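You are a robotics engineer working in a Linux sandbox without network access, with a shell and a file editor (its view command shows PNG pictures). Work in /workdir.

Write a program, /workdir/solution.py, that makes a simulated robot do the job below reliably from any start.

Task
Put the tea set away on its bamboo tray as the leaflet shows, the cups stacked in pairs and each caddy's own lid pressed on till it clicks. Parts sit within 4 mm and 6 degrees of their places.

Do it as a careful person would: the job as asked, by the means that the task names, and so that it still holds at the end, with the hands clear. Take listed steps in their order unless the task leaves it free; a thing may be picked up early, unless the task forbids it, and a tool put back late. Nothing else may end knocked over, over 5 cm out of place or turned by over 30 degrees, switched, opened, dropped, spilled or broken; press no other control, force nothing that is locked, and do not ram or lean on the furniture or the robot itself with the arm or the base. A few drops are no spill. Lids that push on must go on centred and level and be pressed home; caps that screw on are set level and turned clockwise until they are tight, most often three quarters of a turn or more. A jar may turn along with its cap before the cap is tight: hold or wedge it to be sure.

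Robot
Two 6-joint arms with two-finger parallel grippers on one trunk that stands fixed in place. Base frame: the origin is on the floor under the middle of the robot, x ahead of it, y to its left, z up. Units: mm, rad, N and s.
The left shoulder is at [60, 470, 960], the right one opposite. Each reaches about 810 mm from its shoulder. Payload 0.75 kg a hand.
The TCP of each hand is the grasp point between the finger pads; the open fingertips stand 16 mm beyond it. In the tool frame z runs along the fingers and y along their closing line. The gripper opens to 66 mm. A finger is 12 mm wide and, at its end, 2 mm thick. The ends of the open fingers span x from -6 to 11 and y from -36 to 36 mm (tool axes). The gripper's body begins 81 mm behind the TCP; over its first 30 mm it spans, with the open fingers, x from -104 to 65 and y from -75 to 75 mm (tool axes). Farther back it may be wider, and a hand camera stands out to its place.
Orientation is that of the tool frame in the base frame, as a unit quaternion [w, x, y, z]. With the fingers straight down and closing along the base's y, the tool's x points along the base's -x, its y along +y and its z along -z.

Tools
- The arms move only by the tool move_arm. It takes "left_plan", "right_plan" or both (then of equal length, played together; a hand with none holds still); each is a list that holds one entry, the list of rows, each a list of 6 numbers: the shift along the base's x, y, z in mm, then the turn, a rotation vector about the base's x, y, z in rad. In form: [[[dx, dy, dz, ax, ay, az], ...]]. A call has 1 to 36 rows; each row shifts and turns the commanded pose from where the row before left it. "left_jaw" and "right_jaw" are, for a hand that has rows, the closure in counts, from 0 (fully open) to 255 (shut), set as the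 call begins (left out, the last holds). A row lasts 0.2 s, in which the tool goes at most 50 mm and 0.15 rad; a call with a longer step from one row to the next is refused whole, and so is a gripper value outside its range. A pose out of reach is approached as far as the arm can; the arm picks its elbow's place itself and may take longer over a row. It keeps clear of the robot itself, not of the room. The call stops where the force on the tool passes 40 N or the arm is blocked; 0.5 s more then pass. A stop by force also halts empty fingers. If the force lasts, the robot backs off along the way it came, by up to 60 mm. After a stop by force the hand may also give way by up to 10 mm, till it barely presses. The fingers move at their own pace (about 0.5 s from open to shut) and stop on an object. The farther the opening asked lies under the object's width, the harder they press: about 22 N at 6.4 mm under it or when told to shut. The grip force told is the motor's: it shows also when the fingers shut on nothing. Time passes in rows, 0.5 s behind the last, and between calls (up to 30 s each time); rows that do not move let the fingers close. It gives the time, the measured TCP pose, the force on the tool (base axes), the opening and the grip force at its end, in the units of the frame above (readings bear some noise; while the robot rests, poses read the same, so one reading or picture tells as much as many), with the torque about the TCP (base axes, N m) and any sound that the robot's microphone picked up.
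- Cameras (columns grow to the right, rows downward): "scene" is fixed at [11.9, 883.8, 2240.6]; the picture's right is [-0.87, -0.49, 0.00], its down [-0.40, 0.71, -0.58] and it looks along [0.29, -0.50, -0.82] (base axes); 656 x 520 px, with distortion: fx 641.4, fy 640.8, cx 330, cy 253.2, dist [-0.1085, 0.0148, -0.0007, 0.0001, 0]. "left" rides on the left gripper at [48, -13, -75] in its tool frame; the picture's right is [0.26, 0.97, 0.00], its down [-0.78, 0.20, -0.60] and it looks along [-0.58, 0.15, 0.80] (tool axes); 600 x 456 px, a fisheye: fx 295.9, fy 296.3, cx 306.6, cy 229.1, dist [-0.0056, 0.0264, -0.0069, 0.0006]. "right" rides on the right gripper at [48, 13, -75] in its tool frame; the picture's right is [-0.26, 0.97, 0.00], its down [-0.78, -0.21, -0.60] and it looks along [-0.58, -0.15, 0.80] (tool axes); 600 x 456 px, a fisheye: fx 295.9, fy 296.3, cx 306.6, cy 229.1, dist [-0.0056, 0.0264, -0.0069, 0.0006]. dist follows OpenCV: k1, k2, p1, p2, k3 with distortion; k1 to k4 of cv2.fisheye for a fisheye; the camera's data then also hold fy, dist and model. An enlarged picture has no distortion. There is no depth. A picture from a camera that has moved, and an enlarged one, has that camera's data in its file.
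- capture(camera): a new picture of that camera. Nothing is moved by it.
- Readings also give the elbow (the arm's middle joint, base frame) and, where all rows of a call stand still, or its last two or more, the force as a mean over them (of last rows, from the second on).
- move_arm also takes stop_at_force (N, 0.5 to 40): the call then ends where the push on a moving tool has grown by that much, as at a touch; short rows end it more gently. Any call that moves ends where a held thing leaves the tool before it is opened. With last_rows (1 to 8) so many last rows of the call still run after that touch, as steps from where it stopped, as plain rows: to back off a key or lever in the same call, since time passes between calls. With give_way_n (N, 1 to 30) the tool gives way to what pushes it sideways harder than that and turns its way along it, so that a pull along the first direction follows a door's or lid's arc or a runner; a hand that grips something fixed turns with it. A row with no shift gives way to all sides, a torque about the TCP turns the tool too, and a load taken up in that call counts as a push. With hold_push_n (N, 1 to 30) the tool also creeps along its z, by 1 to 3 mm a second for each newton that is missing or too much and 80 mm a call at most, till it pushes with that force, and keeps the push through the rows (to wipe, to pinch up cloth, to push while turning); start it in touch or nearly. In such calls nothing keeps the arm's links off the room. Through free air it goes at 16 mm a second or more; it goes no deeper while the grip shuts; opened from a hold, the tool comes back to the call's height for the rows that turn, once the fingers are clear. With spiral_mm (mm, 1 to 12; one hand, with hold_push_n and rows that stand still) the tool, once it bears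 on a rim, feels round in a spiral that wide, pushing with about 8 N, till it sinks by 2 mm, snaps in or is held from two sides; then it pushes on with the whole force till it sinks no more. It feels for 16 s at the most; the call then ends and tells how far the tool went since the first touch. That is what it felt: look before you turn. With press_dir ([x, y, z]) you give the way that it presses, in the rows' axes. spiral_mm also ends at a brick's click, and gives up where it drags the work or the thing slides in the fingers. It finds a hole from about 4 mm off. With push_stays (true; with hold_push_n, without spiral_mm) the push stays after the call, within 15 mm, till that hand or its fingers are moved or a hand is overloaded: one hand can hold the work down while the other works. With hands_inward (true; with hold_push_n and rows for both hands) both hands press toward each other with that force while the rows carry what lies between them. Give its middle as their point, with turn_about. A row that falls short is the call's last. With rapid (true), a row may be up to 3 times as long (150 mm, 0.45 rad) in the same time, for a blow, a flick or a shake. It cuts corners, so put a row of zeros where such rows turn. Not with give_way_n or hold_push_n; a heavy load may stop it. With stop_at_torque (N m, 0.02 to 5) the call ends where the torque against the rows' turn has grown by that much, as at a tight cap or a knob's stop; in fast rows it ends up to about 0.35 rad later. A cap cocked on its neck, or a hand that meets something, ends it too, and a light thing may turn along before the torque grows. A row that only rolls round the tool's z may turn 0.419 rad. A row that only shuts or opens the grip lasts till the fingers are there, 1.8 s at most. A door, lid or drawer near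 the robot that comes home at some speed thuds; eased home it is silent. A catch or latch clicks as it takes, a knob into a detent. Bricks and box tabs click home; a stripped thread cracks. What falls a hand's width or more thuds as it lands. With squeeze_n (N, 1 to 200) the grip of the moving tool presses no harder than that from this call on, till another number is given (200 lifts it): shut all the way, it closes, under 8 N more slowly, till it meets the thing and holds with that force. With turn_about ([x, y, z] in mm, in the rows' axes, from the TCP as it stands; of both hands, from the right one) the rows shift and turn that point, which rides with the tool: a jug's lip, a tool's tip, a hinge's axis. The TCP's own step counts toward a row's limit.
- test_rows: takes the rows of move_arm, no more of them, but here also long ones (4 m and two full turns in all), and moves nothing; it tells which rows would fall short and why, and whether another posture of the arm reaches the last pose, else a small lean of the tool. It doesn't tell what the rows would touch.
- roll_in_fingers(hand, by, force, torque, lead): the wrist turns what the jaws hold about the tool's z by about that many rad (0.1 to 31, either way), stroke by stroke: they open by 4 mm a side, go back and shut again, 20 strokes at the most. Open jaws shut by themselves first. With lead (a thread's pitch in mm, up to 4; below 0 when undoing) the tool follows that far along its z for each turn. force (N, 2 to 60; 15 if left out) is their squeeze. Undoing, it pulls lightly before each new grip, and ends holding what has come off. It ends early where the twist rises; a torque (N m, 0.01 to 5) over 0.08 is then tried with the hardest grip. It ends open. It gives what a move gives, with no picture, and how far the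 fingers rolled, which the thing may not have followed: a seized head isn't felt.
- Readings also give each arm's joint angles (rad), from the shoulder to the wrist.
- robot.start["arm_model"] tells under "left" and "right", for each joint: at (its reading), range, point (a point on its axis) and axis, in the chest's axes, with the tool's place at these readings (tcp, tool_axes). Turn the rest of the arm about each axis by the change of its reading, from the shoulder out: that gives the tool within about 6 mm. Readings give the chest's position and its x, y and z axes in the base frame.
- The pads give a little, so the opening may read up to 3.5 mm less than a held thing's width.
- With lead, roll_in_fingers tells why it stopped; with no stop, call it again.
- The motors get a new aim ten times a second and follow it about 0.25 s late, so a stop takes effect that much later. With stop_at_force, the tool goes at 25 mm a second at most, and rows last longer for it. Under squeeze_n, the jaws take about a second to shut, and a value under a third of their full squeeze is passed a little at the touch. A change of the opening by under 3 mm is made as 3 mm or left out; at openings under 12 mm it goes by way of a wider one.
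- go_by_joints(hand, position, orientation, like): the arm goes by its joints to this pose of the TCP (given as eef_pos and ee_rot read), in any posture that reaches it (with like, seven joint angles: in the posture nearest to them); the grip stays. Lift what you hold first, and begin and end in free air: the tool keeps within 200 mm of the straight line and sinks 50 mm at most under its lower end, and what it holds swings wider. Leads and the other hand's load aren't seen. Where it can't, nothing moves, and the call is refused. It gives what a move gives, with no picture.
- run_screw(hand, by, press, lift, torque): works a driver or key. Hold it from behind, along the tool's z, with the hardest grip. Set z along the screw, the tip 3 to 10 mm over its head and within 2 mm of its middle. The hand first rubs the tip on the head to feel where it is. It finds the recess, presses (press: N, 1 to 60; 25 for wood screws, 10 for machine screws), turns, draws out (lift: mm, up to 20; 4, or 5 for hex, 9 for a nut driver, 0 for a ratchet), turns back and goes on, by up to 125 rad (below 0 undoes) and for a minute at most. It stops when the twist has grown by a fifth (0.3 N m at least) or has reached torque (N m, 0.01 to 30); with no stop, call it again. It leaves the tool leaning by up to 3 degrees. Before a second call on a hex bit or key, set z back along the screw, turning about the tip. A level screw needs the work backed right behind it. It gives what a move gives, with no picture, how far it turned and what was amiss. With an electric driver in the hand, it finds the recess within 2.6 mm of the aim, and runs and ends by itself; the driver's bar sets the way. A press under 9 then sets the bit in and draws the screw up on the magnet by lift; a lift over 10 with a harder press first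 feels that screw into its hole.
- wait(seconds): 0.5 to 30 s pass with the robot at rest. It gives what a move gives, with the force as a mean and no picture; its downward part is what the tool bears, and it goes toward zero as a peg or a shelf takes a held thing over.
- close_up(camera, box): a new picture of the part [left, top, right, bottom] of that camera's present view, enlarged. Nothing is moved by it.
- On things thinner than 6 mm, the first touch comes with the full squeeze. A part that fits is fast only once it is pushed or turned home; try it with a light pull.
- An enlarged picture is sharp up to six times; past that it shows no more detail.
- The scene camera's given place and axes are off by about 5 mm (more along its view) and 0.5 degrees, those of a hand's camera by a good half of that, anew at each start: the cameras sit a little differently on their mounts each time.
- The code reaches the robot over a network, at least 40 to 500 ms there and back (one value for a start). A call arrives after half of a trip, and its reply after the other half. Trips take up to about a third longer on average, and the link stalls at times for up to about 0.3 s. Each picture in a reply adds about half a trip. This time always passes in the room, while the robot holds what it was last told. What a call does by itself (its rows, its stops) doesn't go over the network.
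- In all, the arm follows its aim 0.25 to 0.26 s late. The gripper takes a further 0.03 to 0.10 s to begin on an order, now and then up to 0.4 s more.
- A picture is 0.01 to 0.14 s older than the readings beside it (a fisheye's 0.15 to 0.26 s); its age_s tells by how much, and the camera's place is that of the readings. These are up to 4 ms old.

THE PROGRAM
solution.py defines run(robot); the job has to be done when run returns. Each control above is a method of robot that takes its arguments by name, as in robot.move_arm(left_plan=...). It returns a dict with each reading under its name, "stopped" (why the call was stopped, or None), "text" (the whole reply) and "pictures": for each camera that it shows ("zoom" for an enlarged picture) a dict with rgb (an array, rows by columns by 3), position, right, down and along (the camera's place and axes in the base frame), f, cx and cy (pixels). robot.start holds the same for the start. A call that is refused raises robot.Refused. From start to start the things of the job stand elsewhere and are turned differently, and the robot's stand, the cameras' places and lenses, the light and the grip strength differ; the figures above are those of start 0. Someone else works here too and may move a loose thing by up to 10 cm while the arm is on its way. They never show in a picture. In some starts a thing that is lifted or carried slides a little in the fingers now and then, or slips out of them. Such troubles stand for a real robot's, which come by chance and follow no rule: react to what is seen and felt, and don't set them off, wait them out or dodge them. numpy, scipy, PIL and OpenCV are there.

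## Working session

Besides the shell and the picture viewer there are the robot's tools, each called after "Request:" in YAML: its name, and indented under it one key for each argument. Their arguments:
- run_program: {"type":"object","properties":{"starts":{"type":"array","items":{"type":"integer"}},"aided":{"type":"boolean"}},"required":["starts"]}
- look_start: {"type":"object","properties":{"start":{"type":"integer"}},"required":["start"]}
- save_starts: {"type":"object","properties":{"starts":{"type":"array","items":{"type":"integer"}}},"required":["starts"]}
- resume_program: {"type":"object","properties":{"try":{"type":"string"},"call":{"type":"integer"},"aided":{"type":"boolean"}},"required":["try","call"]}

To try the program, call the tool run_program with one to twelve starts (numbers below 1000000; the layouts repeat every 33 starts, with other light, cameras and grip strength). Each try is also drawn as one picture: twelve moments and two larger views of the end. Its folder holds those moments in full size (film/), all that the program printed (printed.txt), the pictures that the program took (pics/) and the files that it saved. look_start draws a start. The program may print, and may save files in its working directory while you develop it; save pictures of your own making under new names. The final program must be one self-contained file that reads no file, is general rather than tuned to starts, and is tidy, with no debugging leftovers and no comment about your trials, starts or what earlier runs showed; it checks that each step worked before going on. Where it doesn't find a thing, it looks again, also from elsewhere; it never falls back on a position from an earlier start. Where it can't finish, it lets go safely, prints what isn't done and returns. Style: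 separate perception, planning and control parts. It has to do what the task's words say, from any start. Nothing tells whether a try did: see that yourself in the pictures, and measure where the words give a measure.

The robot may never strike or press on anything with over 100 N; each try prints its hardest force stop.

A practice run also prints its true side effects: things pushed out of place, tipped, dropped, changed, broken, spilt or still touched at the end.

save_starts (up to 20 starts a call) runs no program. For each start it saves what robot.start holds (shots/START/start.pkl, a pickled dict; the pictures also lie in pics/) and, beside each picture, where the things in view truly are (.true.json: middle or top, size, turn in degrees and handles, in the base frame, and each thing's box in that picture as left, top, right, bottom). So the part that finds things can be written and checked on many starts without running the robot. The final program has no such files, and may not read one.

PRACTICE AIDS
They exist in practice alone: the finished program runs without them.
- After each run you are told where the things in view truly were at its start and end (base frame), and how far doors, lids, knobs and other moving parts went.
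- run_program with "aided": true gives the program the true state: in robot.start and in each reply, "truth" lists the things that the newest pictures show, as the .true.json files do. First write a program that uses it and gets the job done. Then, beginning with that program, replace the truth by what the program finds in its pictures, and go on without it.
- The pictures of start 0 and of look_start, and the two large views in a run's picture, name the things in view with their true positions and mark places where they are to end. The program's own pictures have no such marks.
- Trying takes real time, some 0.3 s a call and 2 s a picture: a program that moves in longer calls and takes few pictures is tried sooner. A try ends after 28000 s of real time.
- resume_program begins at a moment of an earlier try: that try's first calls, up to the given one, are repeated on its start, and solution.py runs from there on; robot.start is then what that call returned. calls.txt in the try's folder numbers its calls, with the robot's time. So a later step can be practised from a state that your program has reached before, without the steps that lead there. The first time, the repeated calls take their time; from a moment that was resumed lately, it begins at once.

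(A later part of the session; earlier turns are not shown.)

```bash
cd /workdir; cat src/25_find.py src/26_parts.py src/27_clutter.py src/28_obstacles.py src/28_strays.py
```

```text
class Grid:
    """Points on a level, a step apart; the first index runs along x and the second along y."""

    def __init__(self, low, high, step):
        self.low, self.step = np.array(low, float), step
        self.xy = np.stack(np.meshgrid(*(np.arange(a, b, step) for a, b in zip(low, high)), indexing="ij"), -1)
        self.shape = self.xy.shape[:2]

    def at(self, z):
        return np.dstack([self.xy, np.full(self.shape, z)])

    def index(self, points):
        cell = np.round((points[..., :2] - self.low) / self.step).astype(int)
        return np.clip(cell[..., 0], 0, self.shape[0] - 1), np.clip(cell[..., 1], 0, self.shape[1] - 1)


WORKSPACE = (180, -560), (940, 720)


def correlate(image, kernel):
    return cv2.filter2D(np.float32(image), -1, np.float32(kernel), borderType=cv2.BORDER_CONSTANT)


def is_bamboo(colours):
    red, green, blue = np.moveaxis(colours, -1, 0)
    return (red > 1.08 * green) & (green > 1.25 * blue) & (green > 0.68 * red)


def is_cloth(colours):
    red, green, blue = np.moveaxis(colours, -1, 0)
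    return (green > 1.17 * red) & (green > 1.15 * blue) & (green < 1.55 * red) & (green < 1.55 * blue) & (green > 30)


def guess_tray(picture):
    """The tray's rough pose, up to half a turn, from where the picture shows bamboo."""
    grid, window = Grid(*WORKSPACE, 6), Grid((-180, -180), (181, 181), 6)
    colours, seen = picture.look_at(grid.at(TABLE_Z + TRAY_TOP), sigma=1.8)
    bamboo = is_bamboo(colours) & seen
    best = (0, None)
    for yaw in np.arange(0, np.pi, 4 * DEG):
        beyond = (np.abs(window.xy @ about_z(yaw)[:2, :2]) - TRAY_HALF).max(-1)
        inside, around = np.clip(0.5 - beyond / 16, 0, 1), beyond < 30
        score = correlate(bamboo, 2 * inside - around) - 0.5 * correlate(seen & ~bamboo, inside)
        if score.max() / inside.sum() > max(best[0], 0.15):
            best = (score.max() / inside.sum(), upright(*grid.xy.reshape(-1, 2)[score.argmax()], TABLE_Z, yaw))
    return best[1]


def find_tray(picture, world):
    """The fit of the tray, with what is seated on it, where nothing is known of its place."""
    guess, covariance = guess_tray(picture), spread((10, 10, 25), 4 * DEG)
    if guess is None:
        return Fit(None, covariance)
    fits = [fit_pose(picture, world.on_tray(guess @ upright(0, 0, 0, turn)), [], covariance) for turn in (0, np.pi)]
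    fits += [fit_pose(picture, world.on_tray(fit.pose), [], covariance) for fit in fits]
    return max(fits, key=lambda fit: fit.support)


READING_NOISE = spread(0.3, 0.0012)


class Calibration:
    """Fits both arms' models and the tray's place to what the hands' cameras have seen of the tray."""

    def __init__(self, models):
        self.models, self.sightings, self.tray = models, [], None
        self.belief = np.diag(np.r_[ArmModel.SPREAD, ArmModel.SPREAD, 1e3, 1e3, 10] ** -2.0)
        self.covariance = np.linalg.inv(self.belief)

    def gradient(self, hand, q):
        """How the tray's pose, as this camera would find it, strays with the unknowns: 6 by 39."""
        model, rows, first = self.models[hand], np.zeros((6, 39)), 18 * HANDS.index(hand)
        rows[:, first:first + 18] = -carried(self.tray[:3, 3] - model.camera(q)[:3, 3]) @ model.camera_gradient(q)
        rows[[0, 1, 5], [36, 37, 38]] = 1
        return rows

    def doubt(self, hand, q):
        """The covariance of the tray's pose in a picture yet to be taken."""
        rows = self.gradient(hand, q)
        return rows @ self.covariance @ rows.T + READING_NOISE

    def add(self, picture, fit):
        self.sightings.append((picture.model.hand, picture.q, inverse(picture.pose) @ fit.pose, fit.covariance))
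        if self.tray is None:
            self.tray = levelled(fit.pose)
        for _ in range(5):
            information = self.belief.copy()
            pull = -self.belief @ np.r_[(*(self.models[hand].values for hand in HANDS), np.zeros(3))]
            for hand, q, seen, covariance in self.sightings:
                miss = difference(self.models[hand].camera(q) @ seen, self.tray)
                rows, weight = self.gradient(hand, q), np.linalg.inv(covariance + READING_NOISE)
                weight /= np.sqrt(1 + miss @ weight @ miss / 12)
                information += rows.T @ weight @ rows
                pull += rows.T @ weight @ miss
            self.covariance = np.linalg.inv(information)
            step = self.covariance @ pull
            for hand, change in zip(HANDS, step[:36].reshape(2, 18)):
                self.models[hand].set(self.models[hand].values + change)
            self.tray = nudged(self.tray, np.r_[step[36:38], 0, 0, 0, step[38]])
def rim_votes(pictures, grid, rim):
    """For each place, how well the pictures agree that a rim of this height and these radii stands over it."""
    window = Grid((-30, -30), (30.1, 30.1), grid.step)
    x, y = np.moveaxis(window.xy, -1, 0)
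    ring = sum(np.exp(-((np.hypot(x, y) - radius) / 1.8) ** 2) for radius in rim[1:])
    ring, doubled = ring / ring.sum(), 2 * np.arctan2(y, x)
    along, across, weight = np.zeros((3, *grid.shape), np.float32)
    for picture in pictures:
        near = np.linalg.norm(grid.xy - picture.eye[:2], axis=-1) < 1.7 * (picture.eye[2] - TABLE_Z - rim[0])
        if not near.any():
            continue
        box = tuple(slice(index.min(), index.max() + 1) for index in np.nonzero(near))
        colours, seen = picture.look_at(grid.at(TABLE_Z + rim[0])[box])
        seen &= near[box]
        dx, dy = (cv2.Sobel(colours, -1, *order, ksize=1) for order in ((0, 1), (1, 0)))
        scale = seen / ((dx ** 2 + dy ** 2).sum(-1) + 25 ** 2)
        along[box] += scale * (dx ** 2 - dy ** 2).sum(-1)
        across[box] += scale * (2 * dx * dy).sum(-1)
        weight[box] += seen
    votes = correlate(along, ring * np.cos(doubled)) + correlate(across, ring * np.sin(doubled))
    return votes / (correlate(weight, ring) + 0.5)


def peaks(votes, grid, count):
    tops = (votes >= cv2.dilate(votes, np.ones((9, 9)))) & (votes > 0.12)
    return grid.xy[tops][np.argsort(-votes[tops])[:count]]


def body_pixels(picture, body, others):
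    """The colours seen and the colours expected at points spread over what shows of a body, and its share in view."""
    reach = body.shape.reach + body.shape.height / 2
    offsets = Grid((-reach, -reach), (reach, reach), reach / 14).at(0).reshape(-1, 3)
    middle = middle_of(body)
    rays = unit(middle + offsets @ turn_between(UP, unit(middle - picture.eye)).T - picture.eye)
    pixels = picture.project(picture.eye + rays)
    whole = trace([body], picture.eye, rays)[1] == 0
    _, owner, _, expected = trace([body, *picture.fingers, *others], picture.eye, rays)
    shown = (owner == 0) & picture.shows(pixels)
    return sample(picture.blurred(0.7), pixels[shown]), expected[shown], shown.sum() / max(whole.sum(), 1)


def redness(colours):
    return (colours[:, 0] - colours[:, 1]) / (colours[:, 0] + colours[:, 1] + 20)


def wrong_colour(picture, body, others):
    """By how much the body's hue in the picture misses its own, allowing for glare: 0 to about 0.6."""
    seen, expected, _ = body_pixels(picture, body, others)
    expected = np.nan_to_num(expected, nan=100) if np.isnan(body.shape.solids[0][0].colours).all() else expected
    known = ~np.isnan(expected[:, 0])
    if known.sum() < 5:
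        return 0.0
    found, own = np.median(redness(seen[known])), np.median(redness(expected[known]))
    low, high = sorted((0.5 * own, 1.2 * own))
    return max(low - 0.04 - found, found - high - 0.04, 0.0)


def best_pictures(pictures, body, others, count):
    """The pictures that show most of the body, large and from well above."""
    def worth(picture):
        sight = unit(picture.eye - body.position)
        return picture.pixels_per_mm(body.position) * sight[2] * picture.shows(picture.project(body.position + 20 * UP))

    near = [picture for picture in sorted(pictures, key=worth, reverse=True)[:3 * count] if worth(picture) > 0.25]
    worths = [worth(picture) * body_pixels(picture, body, others)[2] ** 3 for picture in near]
    return [near[k] for k in np.argsort(worths)[::-1][:count] if worths[k] > 0.08]


def find_turn(pictures, body, others):
    """The body turned about its axis so that its handle, spout or lip lies where the pictures show it."""
    def score(turn):
        turned, total = body.at(body.pose @ upright(0, 0, 0, turn)), 0.0
        for picture in pictures:
            edges = visible_edges(picture, [turned], others, 2.5)
            edges = edges[np.hypot(*apply(inverse(turned.pose), edges.points)[:, :2].T) > body.shape.radius + 1.2]
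            if len(edges):
                pixels, normals = edges.in_picture(picture)
                total += edge_scores(picture, edges, pixels[:, None], normals, 1.0).sum() / (len(edges) + 6)
        return total

    turn = max(np.arange(0, 360, 10) * DEG, key=score)
    return body.at(body.pose @ upright(0, 0, 0, max(turn + np.arange(-6, 7, 3) * DEG, key=score)))


def standing(shift, turn=1e-4):
    """The covariance of a thing that stands level at a known height."""
    return spread((shift, shift, 0.3), (0.002, 0.002, turn))


def examine(pictures, body, others):
    """The body fitted to the best of the pictures, and how well they bear it out (up to 1)."""
    pictures, scores, places = best_pictures(pictures, body, others, 3), [], []
    if body.shape.directed and pictures:
        body = find_turn(pictures, body, others)
    for picture in pictures:
        fit = fit_pose(picture, [body], others, standing(2, 3 * DEG if body.shape.directed else 1e-4), wide=False)
        scores.append(fit.support - 1.5 * wrong_colour(picture, body.at(fit.pose), others))
        places.append(difference(fit.pose, body.pose) * [1, 1, 0, 0, 0, 1])
    if not pictures:
        return body, 0.0
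    return body.at(nudged(body.pose, np.median(places, axis=0))), np.mean(scores)


def find_parts(pictures, names, known, area=WORKSPACE):
    """The named parts, standing on the table clear of the known bodies, as far as the pictures show them."""
    grid, trials = Grid(*area, 2.5), []
    free = Obstacles(known).clearance(grid.at(TABLE_Z + 5)) > 14
    votes = {rim: rim_votes(pictures, grid, rim) * free for rim in {PARTS[name].rim for name in names}}
    for shape in dict.fromkeys(PARTS[name] for name in names):
        alike = sum(part.rim == shape.rim for part in PARTS.values())
        for x, y in peaks(votes[shape.rim], grid, alike + (1 if shape.directed else 3)):
            body, score = examine(pictures, Body(shape, upright(x, y, TABLE_Z)), known)
            trials.append((score + 0.7 * votes[shape.rim][grid.index(np.array([x, y]))], score, body))
    found = {}
    for _, score, body in sorted(trials, key=lambda trial: -trial[0]):
        name = next((name for name in names if name not in found and PARTS[name] is body.shape), None)
        apart = all(np.linalg.norm(body.position - other.position) > 38 for other in found.values())
        if name and apart and score > 0.4:
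            found[name] = Body(body.shape, body.pose, name)
    return found
class Clutter:
    """Whatever else stands on the cloth, as heights: a place is free where a picture shows the cloth through it."""
    LEVELS = np.arange(0, 161, 16)
    TALL = 300      # what no picture sees over is a leaflet, which leans away from the robot

    def __init__(self, pictures, known):
        self.grid = grid = Grid(*WORKSPACE, 6)
        points = np.stack([grid.at(TABLE_Z + level) for level in self.LEVELS])
        cloth, others = 0, []
        for picture in pictures:
            colours, seen = picture.look_at(points, known)
            seen &= np.linalg.norm(grid.xy - picture.eye[:2], axis=-1) < 2.5 * (picture.eye[2] - points[..., 2])
            cloth = cloth + (seen & is_cloth(colours))
            others.append(seen & ~is_cloth(colours))
        free, explained = cloth > 0.1 * np.sum(others, 0), Obstacles(known).clearance(points[0]) < 12
        self.inland = self.cloth_depth(free[0], explained)
        hiding = 0
        for picture, other in zip(pictures, others):
            rays = points[1:4] - picture.eye
            behind = picture.eye + rays * (TABLE_Z - picture.eye[2]) / rays[..., 2:]
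            hiding = hiding + (other[1:4] & free[0][grid.index(behind)])
        solid = np.zeros_like(free)
        solid[0], solid[1:4] = np.any(others, 0)[0] & (self.inland > 15), hiding >= 2
        solid &= ~free & ~explained
        begun = np.cumsum(ndimage.binary_opening(solid, np.ones((1, 2, 2))), 0) > 0
        ended = begun & free
        heights = begun[-1] * np.where(ended.any(0), self.LEVELS[ended.argmax(0)], self.TALL)
        heights = ndimage.grey_closing(heights, 4)
        nearest = ndimage.distance_transform_edt(self.inland <= 27, return_indices=True)[1]
        heights = np.maximum(heights, ndimage.grey_opening(heights[tuple(nearest)], 9))
        leaning = heights == self.TALL
        self.heights = np.where(leaning, np.minimum(self.TALL, 60 + 2.2 * grid.step * np.cumsum(leaning, 0)), heights)
        levels = np.arange(0, self.TALL + 60, grid.step)
        self.distance = ndimage.distance_transform_edt(levels >= self.heights[..., None]) * grid.step

    def cloth_depth(self, bare, explained):
        """How far each place lies inside the rectangle of the cloth."""
        labels, _ = ndimage.label(ndimage.binary_opening(bare | explained))
        table = labels == np.bincount(labels[bare & (labels > 0)]).argmax()
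        corners = cv2.boxPoints(cv2.minAreaRect(np.float32(np.argwhere(table & bare)[:, ::-1])))
        covered = cv2.fillConvexPoly(np.zeros(bare.shape, np.uint8), np.int32(corners.round()), 1)
        return ndimage.distance_transform_edt(np.pad(covered, 1))[1:-1, 1:-1] * self.grid.step

    def clearance(self, points):
        cells = (points - [*self.grid.low, TABLE_Z]) / self.grid.step
        return ndimage.map_coordinates(self.distance, np.moveaxis(cells, -1, 0), order=1, mode="nearest") - 7

    def in_plain_view(self, eye, points):
        """Whether the lines of sight through these points run clear of the clutter and end on the cloth."""
        toward = (eye - points) / (eye[2] - points[..., 2:])
        ends = points - toward * (points[..., 2:] - TABLE_Z)
        clear = [self.clearance(ends + height * toward) > 4 for height in (0, 15, 30, 50, 70, 100, 140)]
        return np.all(clear, 0) & (self.inland[self.grid.index(ends)] > 15)


def strange_area(picture, centre, radius, known, clutter):
    """How much of the table round the centre, in square mm, shows neither cloth nor anything known."""
    grid = Grid(centre[:2] - radius, centre[:2] + radius, 3)
    points = grid.at(TABLE_Z)
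    colours, seen = picture.look_at(points, known, sigma=1.5)
    toward = (picture.eye - points) / (picture.eye[2] - TABLE_Z)
    for height in (0, 15, 30, 50, 70):
        seen &= Obstacles(known).clearance(points + height * toward) > 4
    seen &= (np.linalg.norm(grid.xy - centre[:2], axis=-1) < radius) & clutter.in_plain_view(picture.eye, points)
    return ndimage.binary_opening(seen & ~is_cloth(colours), np.ones((3, 3))).sum() * grid.step ** 2
FAR = 100.0     # what is farther off than this does not matter


def posts_of(body):
    """Upright cylinders that hold the body, each as x, y, top and radius."""
    if tilt_of(body.pose) < 15 * DEG:
        return [(*apply(body.pose, (x, 0, top)), radius) for x, radius, top in body.shape.posts]
    return [(*apply(body.pose, UP * z)[:2], top_of(body), body.shape.reach) for z in (0, body.shape.height)]


class Obstacles:
    """Tells how far points are from some bodies and from a map of heights."""

    def __init__(self, bodies, clutter=None):
        self.clutter = clutter
        self.trays = [inverse(body.pose) for body in bodies if body.shape is TRAY]
        self.posts = [post for body in bodies for post in posts_of(body)]

    def clearance(self, points):
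        """The distance to the nearest obstacle, not counting the table; negative inside."""
        def beyond(aside, above):
            return np.hypot(np.maximum(aside, 0), np.maximum(above, 0)) + np.minimum(np.maximum(aside, above), 0)

        least = np.full(points.shape[:-1], FAR) if self.clutter is None else np.minimum(self.clutter.clearance(points), FAR)
        least, (x, y, z) = least.ravel(), points.reshape(-1, 3).T.copy()
        for post_x, post_y, top, radius in self.posts:
            near = np.flatnonzero((np.abs(x - post_x) < radius + FAR) & (np.abs(y - post_y) < radius + FAR) & (z < top + FAR))
            least[near] = np.minimum(least[near], beyond(np.hypot(x[near] - post_x, y[near] - post_y) - radius, z[near] - top))
        for to_tray in self.trays:
            near = np.flatnonzero(z < TABLE_Z + TRAY_TOP + FAR)
            own = apply(to_tray, np.c_[x[near], y[near], z[near]])
            least[near] = np.minimum(least[near], beyond((np.abs(own[:, :2]) - TRAY_HALF).max(-1), own[:, 2] - TRAY_TOP))
        return least.reshape(points.shape[:-1])
def odd_places(pictures, known, clutter):
    """The middles of lumps, largest first, that the pictures show and that are neither known bodies nor this clutter."""
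    grid, parts = clutter.grid, [body for body in known if body.shape is not TRAY]
    points = np.stack([grid.at(TABLE_Z + level) for level in np.arange(8, 75, grid.step)])
    odd = views = 0
    for picture in pictures:
        colours, seen = picture.look_at(points, parts)
        over_tray = ~picture.look_at(points, known)[1]
        seen &= np.linalg.norm(grid.xy - picture.eye[:2], axis=-1) < 1.7 * (picture.eye[2] - points[..., 2])
        seen[seen] = clutter.in_plain_view(picture.eye, points[seen])
        odd, views = odd + (seen & ~is_cloth(colours) & ~(over_tray & is_bamboo(colours))), views + seen
    solid = (odd > 0.65 * views) & (views >= 2) & (clutter.inland > 0) & (Obstacles(known, clutter).clearance(points) > 0)
    bulk, places = ndimage.gaussian_filter(np.float32(solid), 2, mode="constant"), []
    while bulk.max() > 0.1 and len(places) < 5:
        distance = np.linalg.norm(points - points.reshape(-1, 3)[bulk.argmax()], axis=-1)
        places.append(points[solid & (distance < 36)].mean(0))
        bulk[distance < 50] = 0
    return places


def all_directions():
    """Axes whose z points every way, some 30 degrees apart."""
    return [about_z(heading) @ about_y(tilt) for tilt in np.arange(0, 181, 30) * DEG
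            for heading in np.linspace(0, 2 * np.pi, max(1, round(12 * np.sin(tilt))), endpoint=False)]


def fit_across(pictures, body, others, covariance):
    """The body fitted to one picture after the other, the evidence that they give for it, and their mean support."""
    for turn_first in (False, True)[not body.shape.directed:]:
        if turn_first and body.shape.directed:
            body, covariance = find_turn(pictures, body, others), covariance + turn_doubt(body, 3 * DEG)
        for picture in pictures[::-1]:
            fit = fit_pose(picture, [body], others, covariance + spread(0.8, 0.006), wide=False)
            body, covariance = body.at(fit.pose), fit.covariance
    fits = [fit_pose(picture, [body], others, spread(1.2, 0.01), wide=False) for picture in pictures]
    supports = [fit.support - 1.5 * wrong_colour(picture, body, others) for picture, fit in zip(pictures, fits)]
    return body, sum((support - 0.3) * fit.count for support, fit in zip(supports, fits)), np.mean(supports or 0)


def find_stray(pictures, shape, middle, others):
    """As fit_across, for a part that lies in any way about this middle."""
    guesses = [Body(shape, make_pose(middle - axes[:, 2] * shape.height / 2, axes)) for axes in all_directions()]
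    pictures, found = best_pictures(pictures, guesses[0], others, 5), [(guesses[0], 0, 0)]
    for first in range(min(len(pictures), 2)):
        fits = [fit_pose(pictures[first], [guess], others, spread(7, 0.2)) for guess in guesses]
        for fit in sorted(fits, key=lambda fit: (0.3 - fit.support) * fit.count)[:6]:
            found.append(fit_across(pictures[first:] + pictures[:first], Body(shape, fit.pose), others, fit.covariance))
    return max(found, key=lambda result: result[1] * (1.2 if tilt_of(result[0].pose) < 20 * DEG else 1))
```

```bash
cd /workdir; cat src/29_world.py src/30_plan.py
```

```text
class World:
    """What is known of the table: the tray, the parts seated on it, the loose ones and the clutter."""

    def __init__(self, tray=None):
        self.tray, self.seated, self.loose, self.clutter = tray, {}, {}, None
        self.clicked = set()    # the lids that were heard to click
        self.taken = []         # spots on the cloth that turned out not to be free
        self.first_tray = self.first_clutter = None

    def undone(self, names=SEATS):
        return [name for name in names if name not in self.seated or SEATS[name].pressed and name not in self.clicked]

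    def missing(self):
        return [name for name in PARTS if name not in self.seated and name not in self.loose]

    def open_seats(self):
        """The parts whose seats are empty and ready for them."""
        return [name for name, seat in SEATS.items() if name not in self.seated and seat.base in (None, *self.seated)]

    def settle(self, name, pose):
        """Notes a part as seated, with its top as near to that of this pose on the tray as the seat's play allows."""
        seat, top = self.seat(name), UP * PARTS[name].height
        shift = (apply(pose, top) - apply(seat, top)) * [1, 1, 0]
        self.seated[name] = upright(*(seat[:3, 3] + unit(shift) * min(np.linalg.norm(shift), PLAY)), yaw_of(pose))

    def enter(self, body):
        """Notes a missing part that has turned up: in a seat that fits it, or loose."""
        on_tray = inverse(self.tray) @ body.pose
        names = [name for name in self.missing() if PARTS[name] is body.shape]
        for name in self.open_seats():
            if PARTS[name] is body.shape and sits_right(name, on_tray, self.seat(name)):
                self.swap_names(name, names[0])
                self.settle(name, on_tray)
                return
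        self.loose[names[0]] = Body(body.shape, levelled(body.pose) if stands(body) else body.pose, names[0])

    def on_tray(self, tray=None):
        """The tray and the parts seated on it."""
        tray = self.tray if tray is None else tray
        return [Body(TRAY, tray, "tray"), *(Body(PARTS[name], tray @ pose, name) for name, pose in self.seated.items())]

    def bodies(self, without=None):
        return [body for body in [*self.on_tray(), *self.loose.values()] if body.name != without]

    def obstacles(self, without=None):
        return Obstacles(self.bodies(without) + self.taken, self.clutter)

    def seat(self, name):
        """The pose in the tray's frame at which a part belongs."""
        seat = SEATS[name]
        if seat.base is None:
            return upright(*RECESSES[name][:2], seat.rise, seat.yaw)
        return upright(*(self.seated[seat.base][:3, 3] + seat.rise * UP))

    def swap_names(self, name, other):
        """Lets two loose parts of one shape trade names; one of the two may be missing."""
        renamed = {name: other, other: name}
        bodies = [Body(body.shape, body.pose, renamed.get(body.name, body.name)) for body in self.loose.values()]
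        self.loose = {body.name: body for body in bodies}

    def ahead(self, name):
        """The world with every other seat filled, up to the end of this part's step."""
        later = copy.copy(self)
        later.seated = dict(self.seated)
        for step in STEPS:
            later.seated.update({other: later.seat(other) for other in self.undone(step) if other != name})
            if name in step:
                return later


def fit_either(picture, guesses, others):
    """The fit from the first of some guesses, each a body and its covariance, unless a later one is clearly better."""
    fits = [fit_pose(picture, [body], others, covariance) for body, covariance in guesses]
    return max(fits, key=lambda fit: fit.support + 0.07 * (fit is fits[0]))


def turn_doubt(body, angle):
    """The covariance of a turn about the body's own axis, if that shows."""
    axis = np.r_[0, 0, 0, body.pose[:3, 2]]
    return np.outer(axis, axis) * angle ** 2 * body.shape.directed


def about_face(body):
    return body.at(body.pose @ upright(0, 0, 0, np.pi))


def fit_loose(picture, body, others, doubt):
    """The fit of a part that stands about where it was last seen."""
    covariance = spread((doubt, doubt, 1.5), 0.01 if stands(body) else 0.05) + turn_doubt(body, 3 * DEG)
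    guesses = [body]
    if body.shape.directed and stands(body) and doubt > 3:
        turned = find_turn([picture], body.at(fit_pose(picture, [body], others, covariance).pose), others)
        guesses = sorted([turned, about_face(turned)], key=lambda guess: abs(difference(guess.pose, body.pose)[5]))
    return fit_either(picture, [(guess, covariance) for guess in guesses], others)


def fit_held(picture, load, others):
    """The fit of a part in the fingers; it may have slid down or swung about their closing line."""
    body = load.at(picture.tool @ load.pose)
    frame = carried(body.position - apply(picture.tool, PINCH)) @ np.kron(np.eye(2), picture.tool[:3, :3])
    snug, slack = (frame @ covariance @ frame.T + turn_doubt(body, 2 * DEG) for covariance in
                   (spread((2, 1.2, 2), (0.02, 0.05, 0.02)), spread((4, 1.2, 4), (0.02, 0.2, 0.02))))
    slid = [(body.at(lifted(body.pose, -slide)), slack) for slide in (0, 8, 16, 24)]
    return fit_either(picture, [(body, snug), *slid, *[(about_face(body), snug)] * body.shape.directed], others)


def fit_seated(picture, body, others):
    """The fit of a part in its seat; it may be wedged there or stand on the rim."""
    snug, slack = (covariance + turn_doubt(body, 4 * DEG) for covariance in (spread(1.5, 0.02), spread(4, 0.15)))
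    return fit_either(picture, [(body, snug), *((body.at(lifted(body.pose, rise)), slack) for rise in (3, 12))], others)


def fit_recess(picture, name, tray, others):
    """The tray's pose, shifted so that the mouth of one recess lies best on the picture."""
    x, y, radius = RECESSES[name]
    edges = visible_edges(picture, [Body(TRAY, tray)], others, 2.5).moved(inverse(tray))
    edges = edges[(np.hypot(*(edges.points[:, :2] - (x, y)).T) < radius + 2) & (edges.points[:, 2] > TRAY_TOP - 3)]
    if len(edges) < 20:
        return tray
    fit = refine(picture, edges, tray, tray, np.linalg.inv(spread((0.7, 0.7, 0.01), 1e-4)), (3, 2))
    return fit.pose if fit.support > 0.5 else tray


def sits_right(name, pose, seat, share=0.8):
    """Whether a part at this pose is in its seat, to within this share of what is allowed."""
    miss = difference(pose, seat) / share
    return (np.hypot(*miss[:2]) < 4.2 and miss[2] < 4 + SEATS[name].pressed and tilt_of(pose) < share * 5.7 * DEG
            and (not PARTS[name].directed or abs(miss[5]) < 5.2 * DEG))


def align_on_tray(pictures, world):
    """Updates the tray's place. Returns the pictures that show it well, each put where it agrees with that place."""
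    middle = world.tray[:3, 3]
    near = [picture for picture in pictures if picture.shows(picture.project(middle)) and picture.pixels_per_mm(middle) > 0.85]
    fits = {picture: fit_pose(picture, world.on_tray(), [], spread((5, 5, 2), (0.006, 0.006, 0.03))) for picture in near}
    note("align", [(round(fit.support, 2), fit.count) for fit in fits.values()])
    fits = {picture: fit for picture, fit in fits.items() if fit.support > 0.42 and fit.count > 300}
    if fits:
        world.tray = levelled(max(fits.values(), key=lambda fit: fit.support * fit.count).pose)
    for picture, fit in fits.items():
        picture.place(world.tray @ inverse(fit.pose) @ picture.pose)
    return list(fits)


def review_seats(pictures, world):
    """Takes what aligned pictures no longer show in its seat off the list, from the top of each stack."""
    for name in reversed(list(world.seated)):
        if all(SEATS[other].base != name for other in world.seated):
            body = Body(PARTS[name], world.tray @ world.seated[name])
            others = [other for other in world.on_tray() if other.name != name]
            body, _, support = fit_across(best_pictures(pictures, body, others, 3), body, others, spread(1.5, 0.04))
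            note("review", name, True, support, difference(inverse(world.tray) @ body.pose, world.seat(name)), tilt_of(body.pose) / DEG)
            if support < 0.3 or not sits_right(name, inverse(world.tray) @ body.pose, world.seat(name), 1):
                del world.seated[name]
# ---------------------------------------------------------------- planning

def bearing(hand, point):
    """The direction from the shoulder to a point, seen from above."""
    return np.arctan2(point[..., 1] - SHOULDER[hand][1], point[..., 0] - SHOULDER[hand][0])


def glide(hand, start, end, count):
    """Tool poses, easing in and out, along which the wrist goes straight and the hand turns within its range."""
    wrists = [pose[:3, 3] - WRIST * pose[:3, 2] for pose in (start, end)]
    headings = [bearing(hand, wrist) + wrap(heading_of(pose) - bearing(hand, wrist))
                for pose, wrist in zip((start, end), wrists)]
    first, last = (about_z(-heading) @ pose[:3, :3] for heading, pose in zip(headings, (start, end)))
    tipping = rotation_vector(last @ first.T)
    poses = []
    for part in (1 - np.cos(np.pi * np.arange(1, count + 1) / count)) / 2:
        axes = about_z(headings[0] + part * (headings[1] - headings[0])) @ rotation(part * tipping) @ first
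        poses.append(make_pose(wrists[0] + part * (wrists[1] - wrists[0]) + WRIST * axes[:, 2], axes))
    return np.array(poses)


def lookouts(hand, random=None):
    """Tool poses, high over everything, from which the camera sees this hand's side of the table."""
    side = 1 if hand == "left" else -1
    spots = [(420, 70, 970, 0, 10), (520, 170, 960, 0, 15), (530, 400, 960, 0, 15), (400, 420, 970, 60, 0),
             (400, 330, 970, -70, 0), (280, 400, 970, 0, 0), (290, 130, 970, 0, 0)]
    if random is not None:
        spots += random.uniform((-40, -60, -20, -40, 0), (30, 60, 0, 40, 10), (len(spots), 5))
    return [make_pose((x, side * y, z), hand_axes(side * heading * DEG, lean * DEG)) for x, y, z, heading, lean in spots]


def telling_view(calibration, picture, random):
    """The tool pose, well over the table, from which a picture of the tray would add most to the calibration."""
    model, tray, camera = picture.model, calibration.tray, copy.copy(picture)
    marks = apply(tray, box_corners((-120, 0, 120), (-75, 0, 75), (TRAY_TOP,)))
    best = (-np.inf, None)
    for _ in range(700):
        heading = bearing(model.hand, tray[:3, 3]) + random.uniform(-1.9, 1.9)
        axes = hand_axes(heading, random.uniform(-15, 40) * DEG)
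        sight = axes @ unit([random.uniform(-0.5, -0.1), random.uniform(-0.3, 0.3), 1])
        eye = marks[4] - random.uniform(190, 320) * sight
        tool = make_pose(eye - axes @ model.mount[:3, 3], axes)
        if tool[2, 3] < TABLE_Z + 150 or tool[0, 3] > marks[:, 0].max() - 60 or model.leeway(tool) < 0:
            continue
        camera.place(tool @ model.mount)
        hidden = trace(camera.fingers, camera.eye, unit(marks - camera.eye))[1] >= 0
        if (camera.shows(camera.project(marks)) & ~hidden).sum() >= 7:
            gain = np.linalg.slogdet(calibration.doubt(model.hand, model.joints(tool)) + spread(0.2, 0.002))[1]
            best = max(best, (gain, tool), key=lambda pair: pair[0])
    return best[1]


def views_of(model, point, distance, obstacles, random):
    """Tool poses in free air from which the camera looks down on a point, and its lines of sight."""
    heading, lean, ahead, away = random.uniform((-1.3, -0.2, -0.45, 0.92), (1.3, 0.8, -0.2, 1.08), (200, 4)).T
    axes = hand_axes(bearing(model.hand, point) + heading, lean)
    sights = unit(axes[..., 2] + ahead[:, None] * axes[..., 0])
    tools = make_pose(point - distance * away[:, None] * sights - axes @ model.mount[:3, 3], axes)
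    free = (model.leeway(tools) > 0.02) & (room(obstacles, tools, hand_balls(model.hand, WIDEST)) > 22)
    free &= tools[:, 2, 3] > TABLE_Z + 0.55 * distance
    return tools[free], sights[free]


def tray_views(model, world, random):
    """Tool poses from which the camera looks steeply down on each half of the tray."""
    halves = apply(world.tray, [(-45, 0, TRAY_TOP), (45, 0, TRAY_TOP)])
    options = [views_of(model, middle, 240, world.obstacles(), random) for middle in halves]
    return [tools[np.abs(sights[:, 2] + 0.94).argmin()] for tools, sights in options if len(tools)]


def close_views(model, point, obstacles, random):
    """Tool poses from which the camera looks at a point from three sides, as far as the arm allows."""
    tools, sights = views_of(model, point, 185, obstacles, random)
    wanted = about_z(bearing(model.hand, point) + np.array([-1.6, 0, 1.6])) @ unit([0.75, 0, -1])
    return list(tools[np.unique((sights @ wanted.T).argmax(0))]) if len(tools) else []
```

```bash
cd /workdir; cat src/32_grasp.py src/34_route.py
```

```text
SHALLOW_LEANS = [27, 31, 33, 35, 37, 40]    # these go with a higher grip, for tight places
LEANS = np.r_[SHALLOW_LEANS, -180:-45:7.5, -45:-20:5, -20, -10, 0, 10:51:5, 53, 56, 60:180:7.5] * DEG
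SHALLOW = np.arange(len(LEANS))[:, None] < len(SHALLOW_LEANS)
HEADINGS = np.arange(0, 360, 6) * DEG
RELEASE = 9.0                           # by how much the fingers open to let go
SLIDE = 12.0                            # by how much a carried part may slide down unnoticed
STAND_FRONT, STAND_TOP = 195.0, 860.0   # the robot keeps its hands out of its own stand
RELAY_COST = 3.0                        # of setting a part down on the way and taking it anew


@functools.lru_cache(maxsize=None)
def hand_balls(hand, opening):
    """Rows of x, y, z in the tool frame and radius, which together outline the hand."""
    sections = np.array(FINGER_SECTIONS[::-1], float)
    balls = []
    for z in (16, 12, 8, 4, 0, -5, -10, -16, -23, -31, -40, -50, -62):
        x0, x1, y0, y1 = (np.interp(z, sections[:, 0], column) for column in sections.T[1:])
        balls += [(x, side * (opening / 2 + y), z, 0) for side in (1, -1)
                  for x, y in ((x0, y0), (x1, y0), (x0, y1), (x1, y1), ((x0 + x1) / 2, y0), ((x0 + x1) / 2, y1))]
    balls += [(x, y, -89, 13) for x in (-10, 12) for y in np.linspace(-66, 66, 9)]
    balls += [(x, -14 if hand == "left" else 14, z, 13) for x, z in ((53, -81), (50, -95), (35, -98))]
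    balls += [(x, y, z, 14) for x in (-100, -83, -66) for y in (-10, 10) for z in (-102, -126)]
    return np.array(balls + [(0, 0, z, 42) for z in (-135, -165, -200)])


def part_balls(load):
    """The outline of a held part, like that of the hand, allowing for it to slide down."""
    shape, ring = load.shape, about_z(np.arange(12) * np.pi / 6)[..., 0] * load.shape.radius
    ears = [(x + np.sign(x) * radius, 0, 14 - SLIDE) for x, radius, _ in shape.posts]
    points = np.vstack([ring - SLIDE * UP, ring + shape.height * UP, -SLIDE * UP, ears])
    return np.c_[apply(load.pose, points), np.zeros(len(points))]


def lowest(tools, balls):
    """For each tool pose, the height of the lowest ball over the table."""
    return (apply(tools, balls[:, :3])[..., 2] - balls[:, 3]).min(-1) - TABLE_Z


def room(obstacles, tools, balls):
    """For each tool pose, how far the balls stay from the obstacles; the bulky ones like more room, also from the table."""
    points, bulky = apply(tools, balls[:, :3]), balls[:, 3] > 0
    stand = np.maximum(points[..., 0] - STAND_FRONT, points[..., 2] - STAND_TOP)
    table = np.where(bulky, points[..., 2] - TABLE_Z, np.inf)
    clearance = np.min([obstacles.clearance(points), stand, table], 0) - balls[:, 3]
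    return np.where(bulky, 0.6 * clearance + 1, clearance).min(-1)


@functools.lru_cache(maxsize=None)
def grasps(shape):
    """The tool poses, in the shape's own frame, that hold it: by lean and by heading."""
    heading, lean = np.meshgrid(HEADINGS, LEANS)
    low, high = shape.grip[0], min(shape.grip[0] + 12, shape.height - 3)
    low, corner = low + SHALLOW * min(7, (shape.height - low) / 2), 5.5 * np.abs(np.sin(lean))
    height = np.where(np.cos(lean) > 0, low + corner, high - corner) + (16 - PINCH[2]) * np.cos(lean)
    axes = hand_axes(heading, lean)
    return make_pose(np.multiply.outer(height, UP) - axes @ PINCH, axes)


def crowding(clearance):
    return np.where(clearance > 1.5, 5 * np.exp(-clearance.clip(0) / 3), np.inf)


@functools.lru_cache(maxsize=None)
def own_costs(shape, hand, opening):
    """What each grasp costs on the shape alone: the fingers keep off a handle, a spout, a lip or the lid under a knob."""
    across, steep = np.sin(HEADINGS) ** 2, np.cos(LEANS)[:, None] > 0.45
    costs = SHALLOW + (shape in (POT, PITCHER)) * (0.6 * across + np.where(across < 0.64, 0, np.where(steep, 20, 1)))
    if shape.solids is POT.solids:
        ears = Body(Shape([], POT.reach, POT.height, posts=[post for post in POT.posts if post[0]]), upright(0, 0, 2000))
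        costs = costs + crowding(room(Obstacles([ears]), ears.pose @ grasps(shape), hand_balls(hand, opening)) - (shape is POT))
    return np.where(steep | (shape is not POT_LID), costs, np.inf)


def hold_costs(model, tools, obstacles, opening):
    """How awkward each tool pose is to come down to and to leave; infinite where the hand cannot be there."""
    costs, balls = np.full(tools.shape[:-2], np.inf), hand_balls(model.hand, opening)
    usable = (np.abs(lean_of(tools)) < 1.15) & (np.abs(tools[..., 2, 1]) < 0.56)
    leeway = np.zeros(costs.shape)
    leeway[usable] = np.minimum(*(model.leeway(lifted(tools[usable], height)) for height in (-4, 65)))
    tools, lean = tools[leeway > 0], lean_of(tools[leeway > 0])
    off_line = wrap(heading_of(tools) - bearing(model.hand, tools[:, :3, 3]))
    bend = np.maximum(model.joints(tools)[:, 2] - UPPER_ARM_BEND, 0.2)
    costs[leeway > 0] = ((lean / 0.6) ** 2 + (lean < -0.01) * 0.3 + (tools[:, 2, 1] / 0.35) ** 2 + 0.1 * off_line ** 2
                         + 0.5 * np.exp(-leeway[leeway > 0] / 0.1) + 0.15 / bend ** 2
                         + crowding(room(obstacles, tools, balls) * (lowest(tools, balls) > 1.5)))
    return costs


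def hold_costs_by_hand(models, body, obstacles, opening):
    return {hand: hold_costs(model, body.pose @ grasps(body.shape), obstacles, opening) for hand, model in models.items()}


def grasp_costs(models, body, obstacles, opening):
    """For each hand, the cost of each of the body's grasps."""
    return {hand: costs + own_costs(body.shape, hand, opening)
            for hand, costs in hold_costs_by_hand(models, body, obstacles, opening).items()}


def least(costs):
    return min(table.min() for table in costs.values())


def backed(tool, distance):
    """The tool pose drawn upward, square to its closing line."""
    return make_pose(distance * unit(UP - tool[2, 1] * tool[:3, 1])) @ tool


def viewing_pose(model, body, grasp, obstacles):
    """A tool pose near a grasp from which the camera looks down on all of the body."""
    axes = hand_axes(heading_of(grasp), np.arange(0, 51, 10) * DEG)
    tools = make_pose(np.r_[middle_of(body)[:2], top_of(body)] - axes @ (PINCH + 50 * UP), axes)
    costs = hold_costs(model, tools, obstacles, WIDEST + 20)
    return tools[costs.argmin()] if np.isfinite(costs.min()) else backed(grasp, body.shape.height + 35)


@dataclass
class Transfer:
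    """A part's way in one hand from where it is to a goal."""
    cost: float
    hand: str = None
    shape: Shape = None         # the part's shape, with the grip to use
    grasp: np.ndarray = None    # the tool's pose in the part's frame
    goal: np.ndarray = None     # the part's pose there, turned as the hand will hold it
    to_seat: bool = False


def cheapest(transfers):
    return min([Transfer(np.inf), *transfers], key=lambda transfer: transfer.cost)


def cheapest_transfer(shape, goal, picks, places, keep_turn):
    """The best transfer, from each hand's grasp costs at both ends; the goal's turn about its axis may be left free."""
    transfers = []
    for hand in HANDS:
        first, second = picks[hand], 1.5 * places[hand]
        if keep_turn:
            lean, pick = np.unravel_index((first + second).argmin(), first.shape)
            place = pick
        else:
            lean = (first.min(1) + second.min(1)).argmin()
            pick, place = first[lean].argmin(), second[lean].argmin()
        turned = goal @ make_pose(axes=about_z(HEADINGS[place] - HEADINGS[pick]))
        transfers.append(Transfer(first[lean, pick] + second[lean, place], hand, shape, grasps(shape)[lean, pick], turned))
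    return cheapest(transfers)


def plan_transfer(models, body, goal, obstacles, picks=None):
    """The next transfer that brings the body to the goal: straight there, or to a free spot to take it anew.

    Given the costs of picking it up among other obstacles, the transfer is always one to a free spot.
    """
    shape, best = body.shape, Transfer(np.inf)
    places = grasp_costs(models, body.at(goal), obstacles, shape.grip[1] + RELEASE)
    if picks is None:
        picks = grasp_costs(models, body, obstacles, shape.grip[2])
        best = cheapest_transfer(shape, goal, picks, places, shape.directed)
        best.to_seat = True
    if best.cost > RELAY_COST + least(picks) + 1.5 * least(places):
        for spot in free_spots(shape, obstacles):
            there = hold_costs_by_hand(models, body.at(upright(*spot)), obstacles, shape.grip[2])
            for steps in range(len(HEADINGS)) if shape.directed else [0]:
                turned = {hand: np.roll(table, -steps, 1) for hand, table in there.items()}
                first = cheapest_transfer(shape, upright(*spot, HEADINGS[steps]), picks, turned, shape.directed)
                first.cost += (RELAY_COST + cheapest_transfer(shape, goal, turned, places, shape.directed).cost
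                               + np.linalg.norm(spot - body.position) / 1000)
                best = cheapest([best, first])
    return best


def choose_transfer(models, world, name):
    """The next transfer toward a seat. Of several loose parts that fit it, the easiest is given its name."""
    goal = world.tray @ world.seat(name)
    alike = [body for body in world.loose.values() if body.shape is PARTS[name]]
    transfers = {body.name: plan_transfer(models, body, goal, world.obstacles(body.name))
                 for body in [body for body in alike if not stands(body)] or alike}
    best = min(transfers, key=lambda other: transfers[other].cost)
    world.swap_names(name, best)
    return transfers[best]


def plan_righting(models, body, obstacles):
    """The next transfer that stands a toppled part up on a free spot, if need be after laying it down another way."""
    def goals(spots, orientations):
        poses = [resting(shape, spot, axes) for spot in spots for axes in orientations]
        return [(pose, hold_costs_by_hand(models, body.at(pose), obstacles, shape.grip[2])) for pose in poses]

    def transfer(picks, goal, places):
        found = cheapest_transfer(shape, goal, picks, places, False)
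        found.cost += np.linalg.norm(goal[:3, 3] - body.position) / 300
        return found

    shape, picks = body.shape, grasp_costs(models, body, obstacles, body.shape.grip[2])
    spots = sorted(free_spots(shape, obstacles), key=lambda spot: np.linalg.norm(spot - body.position))
    standing_up = goals(spots, [np.eye(3)])
    options = [transfer(picks, *goal) for goal in standing_up]
    if cheapest(options).cost > 12:
        for goal, there in goals(spots[:16], about_z(HEADINGS[::5]) @ about_y(np.pi / 2)):
            options.append(transfer(picks, goal, there))
            options[-1].cost += RELAY_COST + cheapest(transfer(there, *last) for last in standing_up).cost
    return cheapest(options)


def plan_rescue(models, world):
    """A loose part that would be hemmed in by the time of its turn, and a transfer that takes it to a free spot."""
    for name, body in world.loose.items():
        last = [other for other in SEATS if PARTS[other] is body.shape][-1]
        later = world.ahead(last)
        hemmed = Obstacles([other for other in later.bodies() if other is not body], world.clutter)
        picks = grasp_costs(models, body, world.obstacles(name), body.shape.grip[2])
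        if least(grasp_costs(models, body, hemmed, body.shape.grip[2])) > least(picks) + 2:
            goal = later.tray @ later.seat(last)
            transfer = plan_transfer(models, body, goal, hemmed, picks)
            if transfer.cost < plan_transfer(models, body, goal, hemmed).cost:
                return name, transfer
    return None, None


def plan_set_down(model, load, tool, obstacles):
    """The pose on a free spot, near the tool and upright if it can be, in which the hand can leave its load."""
    held = load.at(tool @ load.pose)
    below, spots = np.r_[middle_of(held)[:2], TABLE_Z], free_spots(load.shape, obstacles)
    if spare_room(load.shape, obstacles)[obstacles.clutter.grid.index(below)] > 2:
        spots.append(below)
    squared = about_z(np.arctan2(load.pose[1, 0], load.pose[1, 1]))     # turns the closing line onto the part's y
    best, opening = (np.inf, None), load.shape.grip[1] + RELEASE
    for tilt, spot in itertools.product((0, 1, -1, 2), spots):
        goals = resting(load.shape, spot, about_z(HEADINGS) @ about_y(tilt * np.pi / 2) @ squared)
        drop = max(2 - lowest(goals[0] @ inverse(load.pose), hand_balls(model.hand, opening)), 0)
        goals = lifted(goals, drop)
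        tools = goals @ inverse(load.pose)
        costs = (hold_costs(model, tools, obstacles, opening) + 15 * abs(tilt) + 2 * drop
                 + np.linalg.norm(spot - below) / 60 + np.abs(wrap(heading_of(tools) - heading_of(tool))))
        best = min(best, (costs.min(), goals[costs.argmin()]), key=lambda pair: pair[0])
    return best[1]


def spare_room(shape, obstacles):
    """For each place on the cloth, how much room would be left round a part that stood there."""
    clutter = obstacles.clutter
    return np.minimum(obstacles.clearance(clutter.grid.at(TABLE_Z + 5)) - shape.reach, 3 * (clutter.inland - shape.radius - 4))


def free_spots(shape, obstacles):
    """Places on the cloth, a hand's width apart, with room to set a part down."""
    places, spare, spots = obstacles.clutter.grid.xy, spare_room(shape, obstacles), []
    while spare.max() > 8:
        spot = places.reshape(-1, 2)[spare.argmax()]
        spare[np.linalg.norm(places - spot, axis=-1) < 55] = 0
        spots.append(np.r_[spot, TABLE_Z])
    return spots


def pressing_pose(models, point):
    """The hand, and its pose with the shut fingertips on the point, that can press there most nearly upright."""
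    best = (np.inf, None, None)
    for (hand, model), lean in itertools.product(models.items(), np.arange(10, 61, 5) * DEG):
        axes = hand_axes(bearing(hand, point), lean)
        tool = make_pose(point - axes @ FINGERTIP, axes)
        leeway = min(model.leeway(lifted(tool, -10)), model.leeway(lifted(tool, 45)))
        if leeway > 0:
            best = min(best, (lean + np.exp(-leeway / 0.08), hand, tool), key=lambda option: option[0])
    return best[1:]
FARTHEST_PULL = 40.0    # how far the tray may be moved from where it stood


def drawn_in(model, tool, by):
    """The tool pose drawn level toward the shoulder by this much, or by more if the arm would not reach it."""
    wrist = tool[:3, 3] - WRIST * tool[:3, 2] - apply(model.stand, SHOULDER[model.hand])
    excess = np.hypot(*wrist[:2]) - np.sqrt(max(598.0 ** 2 - wrist[2] ** 2, 0))
    return make_pose(np.r_[-unit(wrist[:2]) * max(by, excess), 0]) @ tool


def plan_route(model, start, end, balls, obstacles):
    """Tool poses to pass on the way: up, across at a height that clears everything, and down to the end."""
    def raised(tool, level):
        return drawn_in(model, lifted(tool, max(level - lowest(tool, balls), 0)), 0)

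    best = (-np.inf, None)
    for inward, level in itertools.product((0, 80, 160), range(80, 230, 15)):
        first, last = raised(start, level), raised(end, level)
        stops = [first, drawn_in(model, first, inward), drawn_in(model, last, inward), last]
        poses = np.vstack([glide(model.hand, a, b, 24) for a, b in zip(stops, stops[1:])])
        spare = min(room(obstacles, poses, balls).min() - 16, lowest(poses, balls).min() - 45,
                    300 * (model.leeway(poses).min() + 0.04))
        best = max(best, (spare, stops), key=lambda pair: pair[0])
        if spare > 0:
            break
    return [*best[1], end]


def seating_cost(models, world, order):
    """The costs of the hands' poses at the seats, if these parts are put away in this order."""
    world, costs = copy.copy(world), []
    for name in order:
        goal = Body(PARTS[name], world.tray @ world.seat(name))
        places = grasp_costs(models, goal, Obstacles(world.on_tray(), world.clutter), goal.shape.grip[1] + RELEASE)
        world.seated = {**world.seated, name: world.seat(name)}
        costs.append(min(least(places), 50))
    return np.array(costs)


def step_order(models, world, names):
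    """The parts of one step, first the one whose seat is harder to reach past the other."""
    return min(itertools.permutations(names), key=lambda order: seating_cost(models, world, order).sum())


def worst_seat(models, tray, clutter):
    """The cost of the seat that would be hardest to reach with the tray at this pose."""
    world, worst = World(tray), 0
    world.clutter = clutter
    for step in STEPS:
        worst = max(worst, min(seating_cost(models, world, order).max() for order in itertools.permutations(step)))
        world.seated.update({name: world.seat(name) for name in step})
    return worst


def pull_on(tray, hand):
    """Of the recess nearest to this hand: a point just over its middle, its radius, and the way to the shoulder."""
    recesses = [(apply(tray, (x, y, RECESS_FLOOR + 5)), radius) for x, y, radius in RECESSES.values()]
    middle, radius = min(recesses, key=lambda recess: np.linalg.norm(recess[0] - SHOULDER[hand]))
    return middle, radius, unit((SHOULDER[hand] - middle) * [1, 1, 0])


def pulled(tray, hand, length):
    """The tray's pose after such a pull; it slides and turns as its friction on the cloth has it."""
    middle, _, way = pull_on(tray, hand)
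    lever = (middle - tray[:3, 3]) * [1, 1, 0]
    turn = np.cross(lever, length * way) / (TRAY_HALF @ TRAY_HALF / 3 + lever @ lever)
    return nudged(tray, np.r_[length * way - np.cross(turn, lever), turn])


def plan_pulls(models, world):
    """Pulls, each a hand and a length, that draw the empty tray a little nearer if a seat is out of easy reach."""
    best = (0 if world.seated else worst_seat(models, world.tray, world.clutter) - 0.5, [])
    corners = np.array([(-1, -1), (1, -1), (1, 1), (-1, 1)]) * TRAY_HALF
    outline = sampled_lines(*(np.c_[ends, np.full(4, 5)] for ends in (corners, np.roll(corners, 1, 0))), 10)[0]
    obstacles = Obstacles(world.loose.values(), world.clutter)
    for count, length in ((2, 25), (2, 18), (1, 36), (1, 22)) if best[0] > 3.5 else ():
        for hands in itertools.permutations(HANDS, count):
            tray, spare = world.tray, np.inf
            for hand in hands:
                tray = pulled(tray, hand, length)
                spare = min(spare, obstacles.clearance(apply(tray, outline)).min())
            if spare > 6 and np.linalg.norm(tray[:3, 3] - world.first_tray[:3, 3]) < FARTHEST_PULL:
                best = min(best, (worst_seat(models, tray, world.clutter), [(hand, length) for hand in hands]))
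    return best[1]
```

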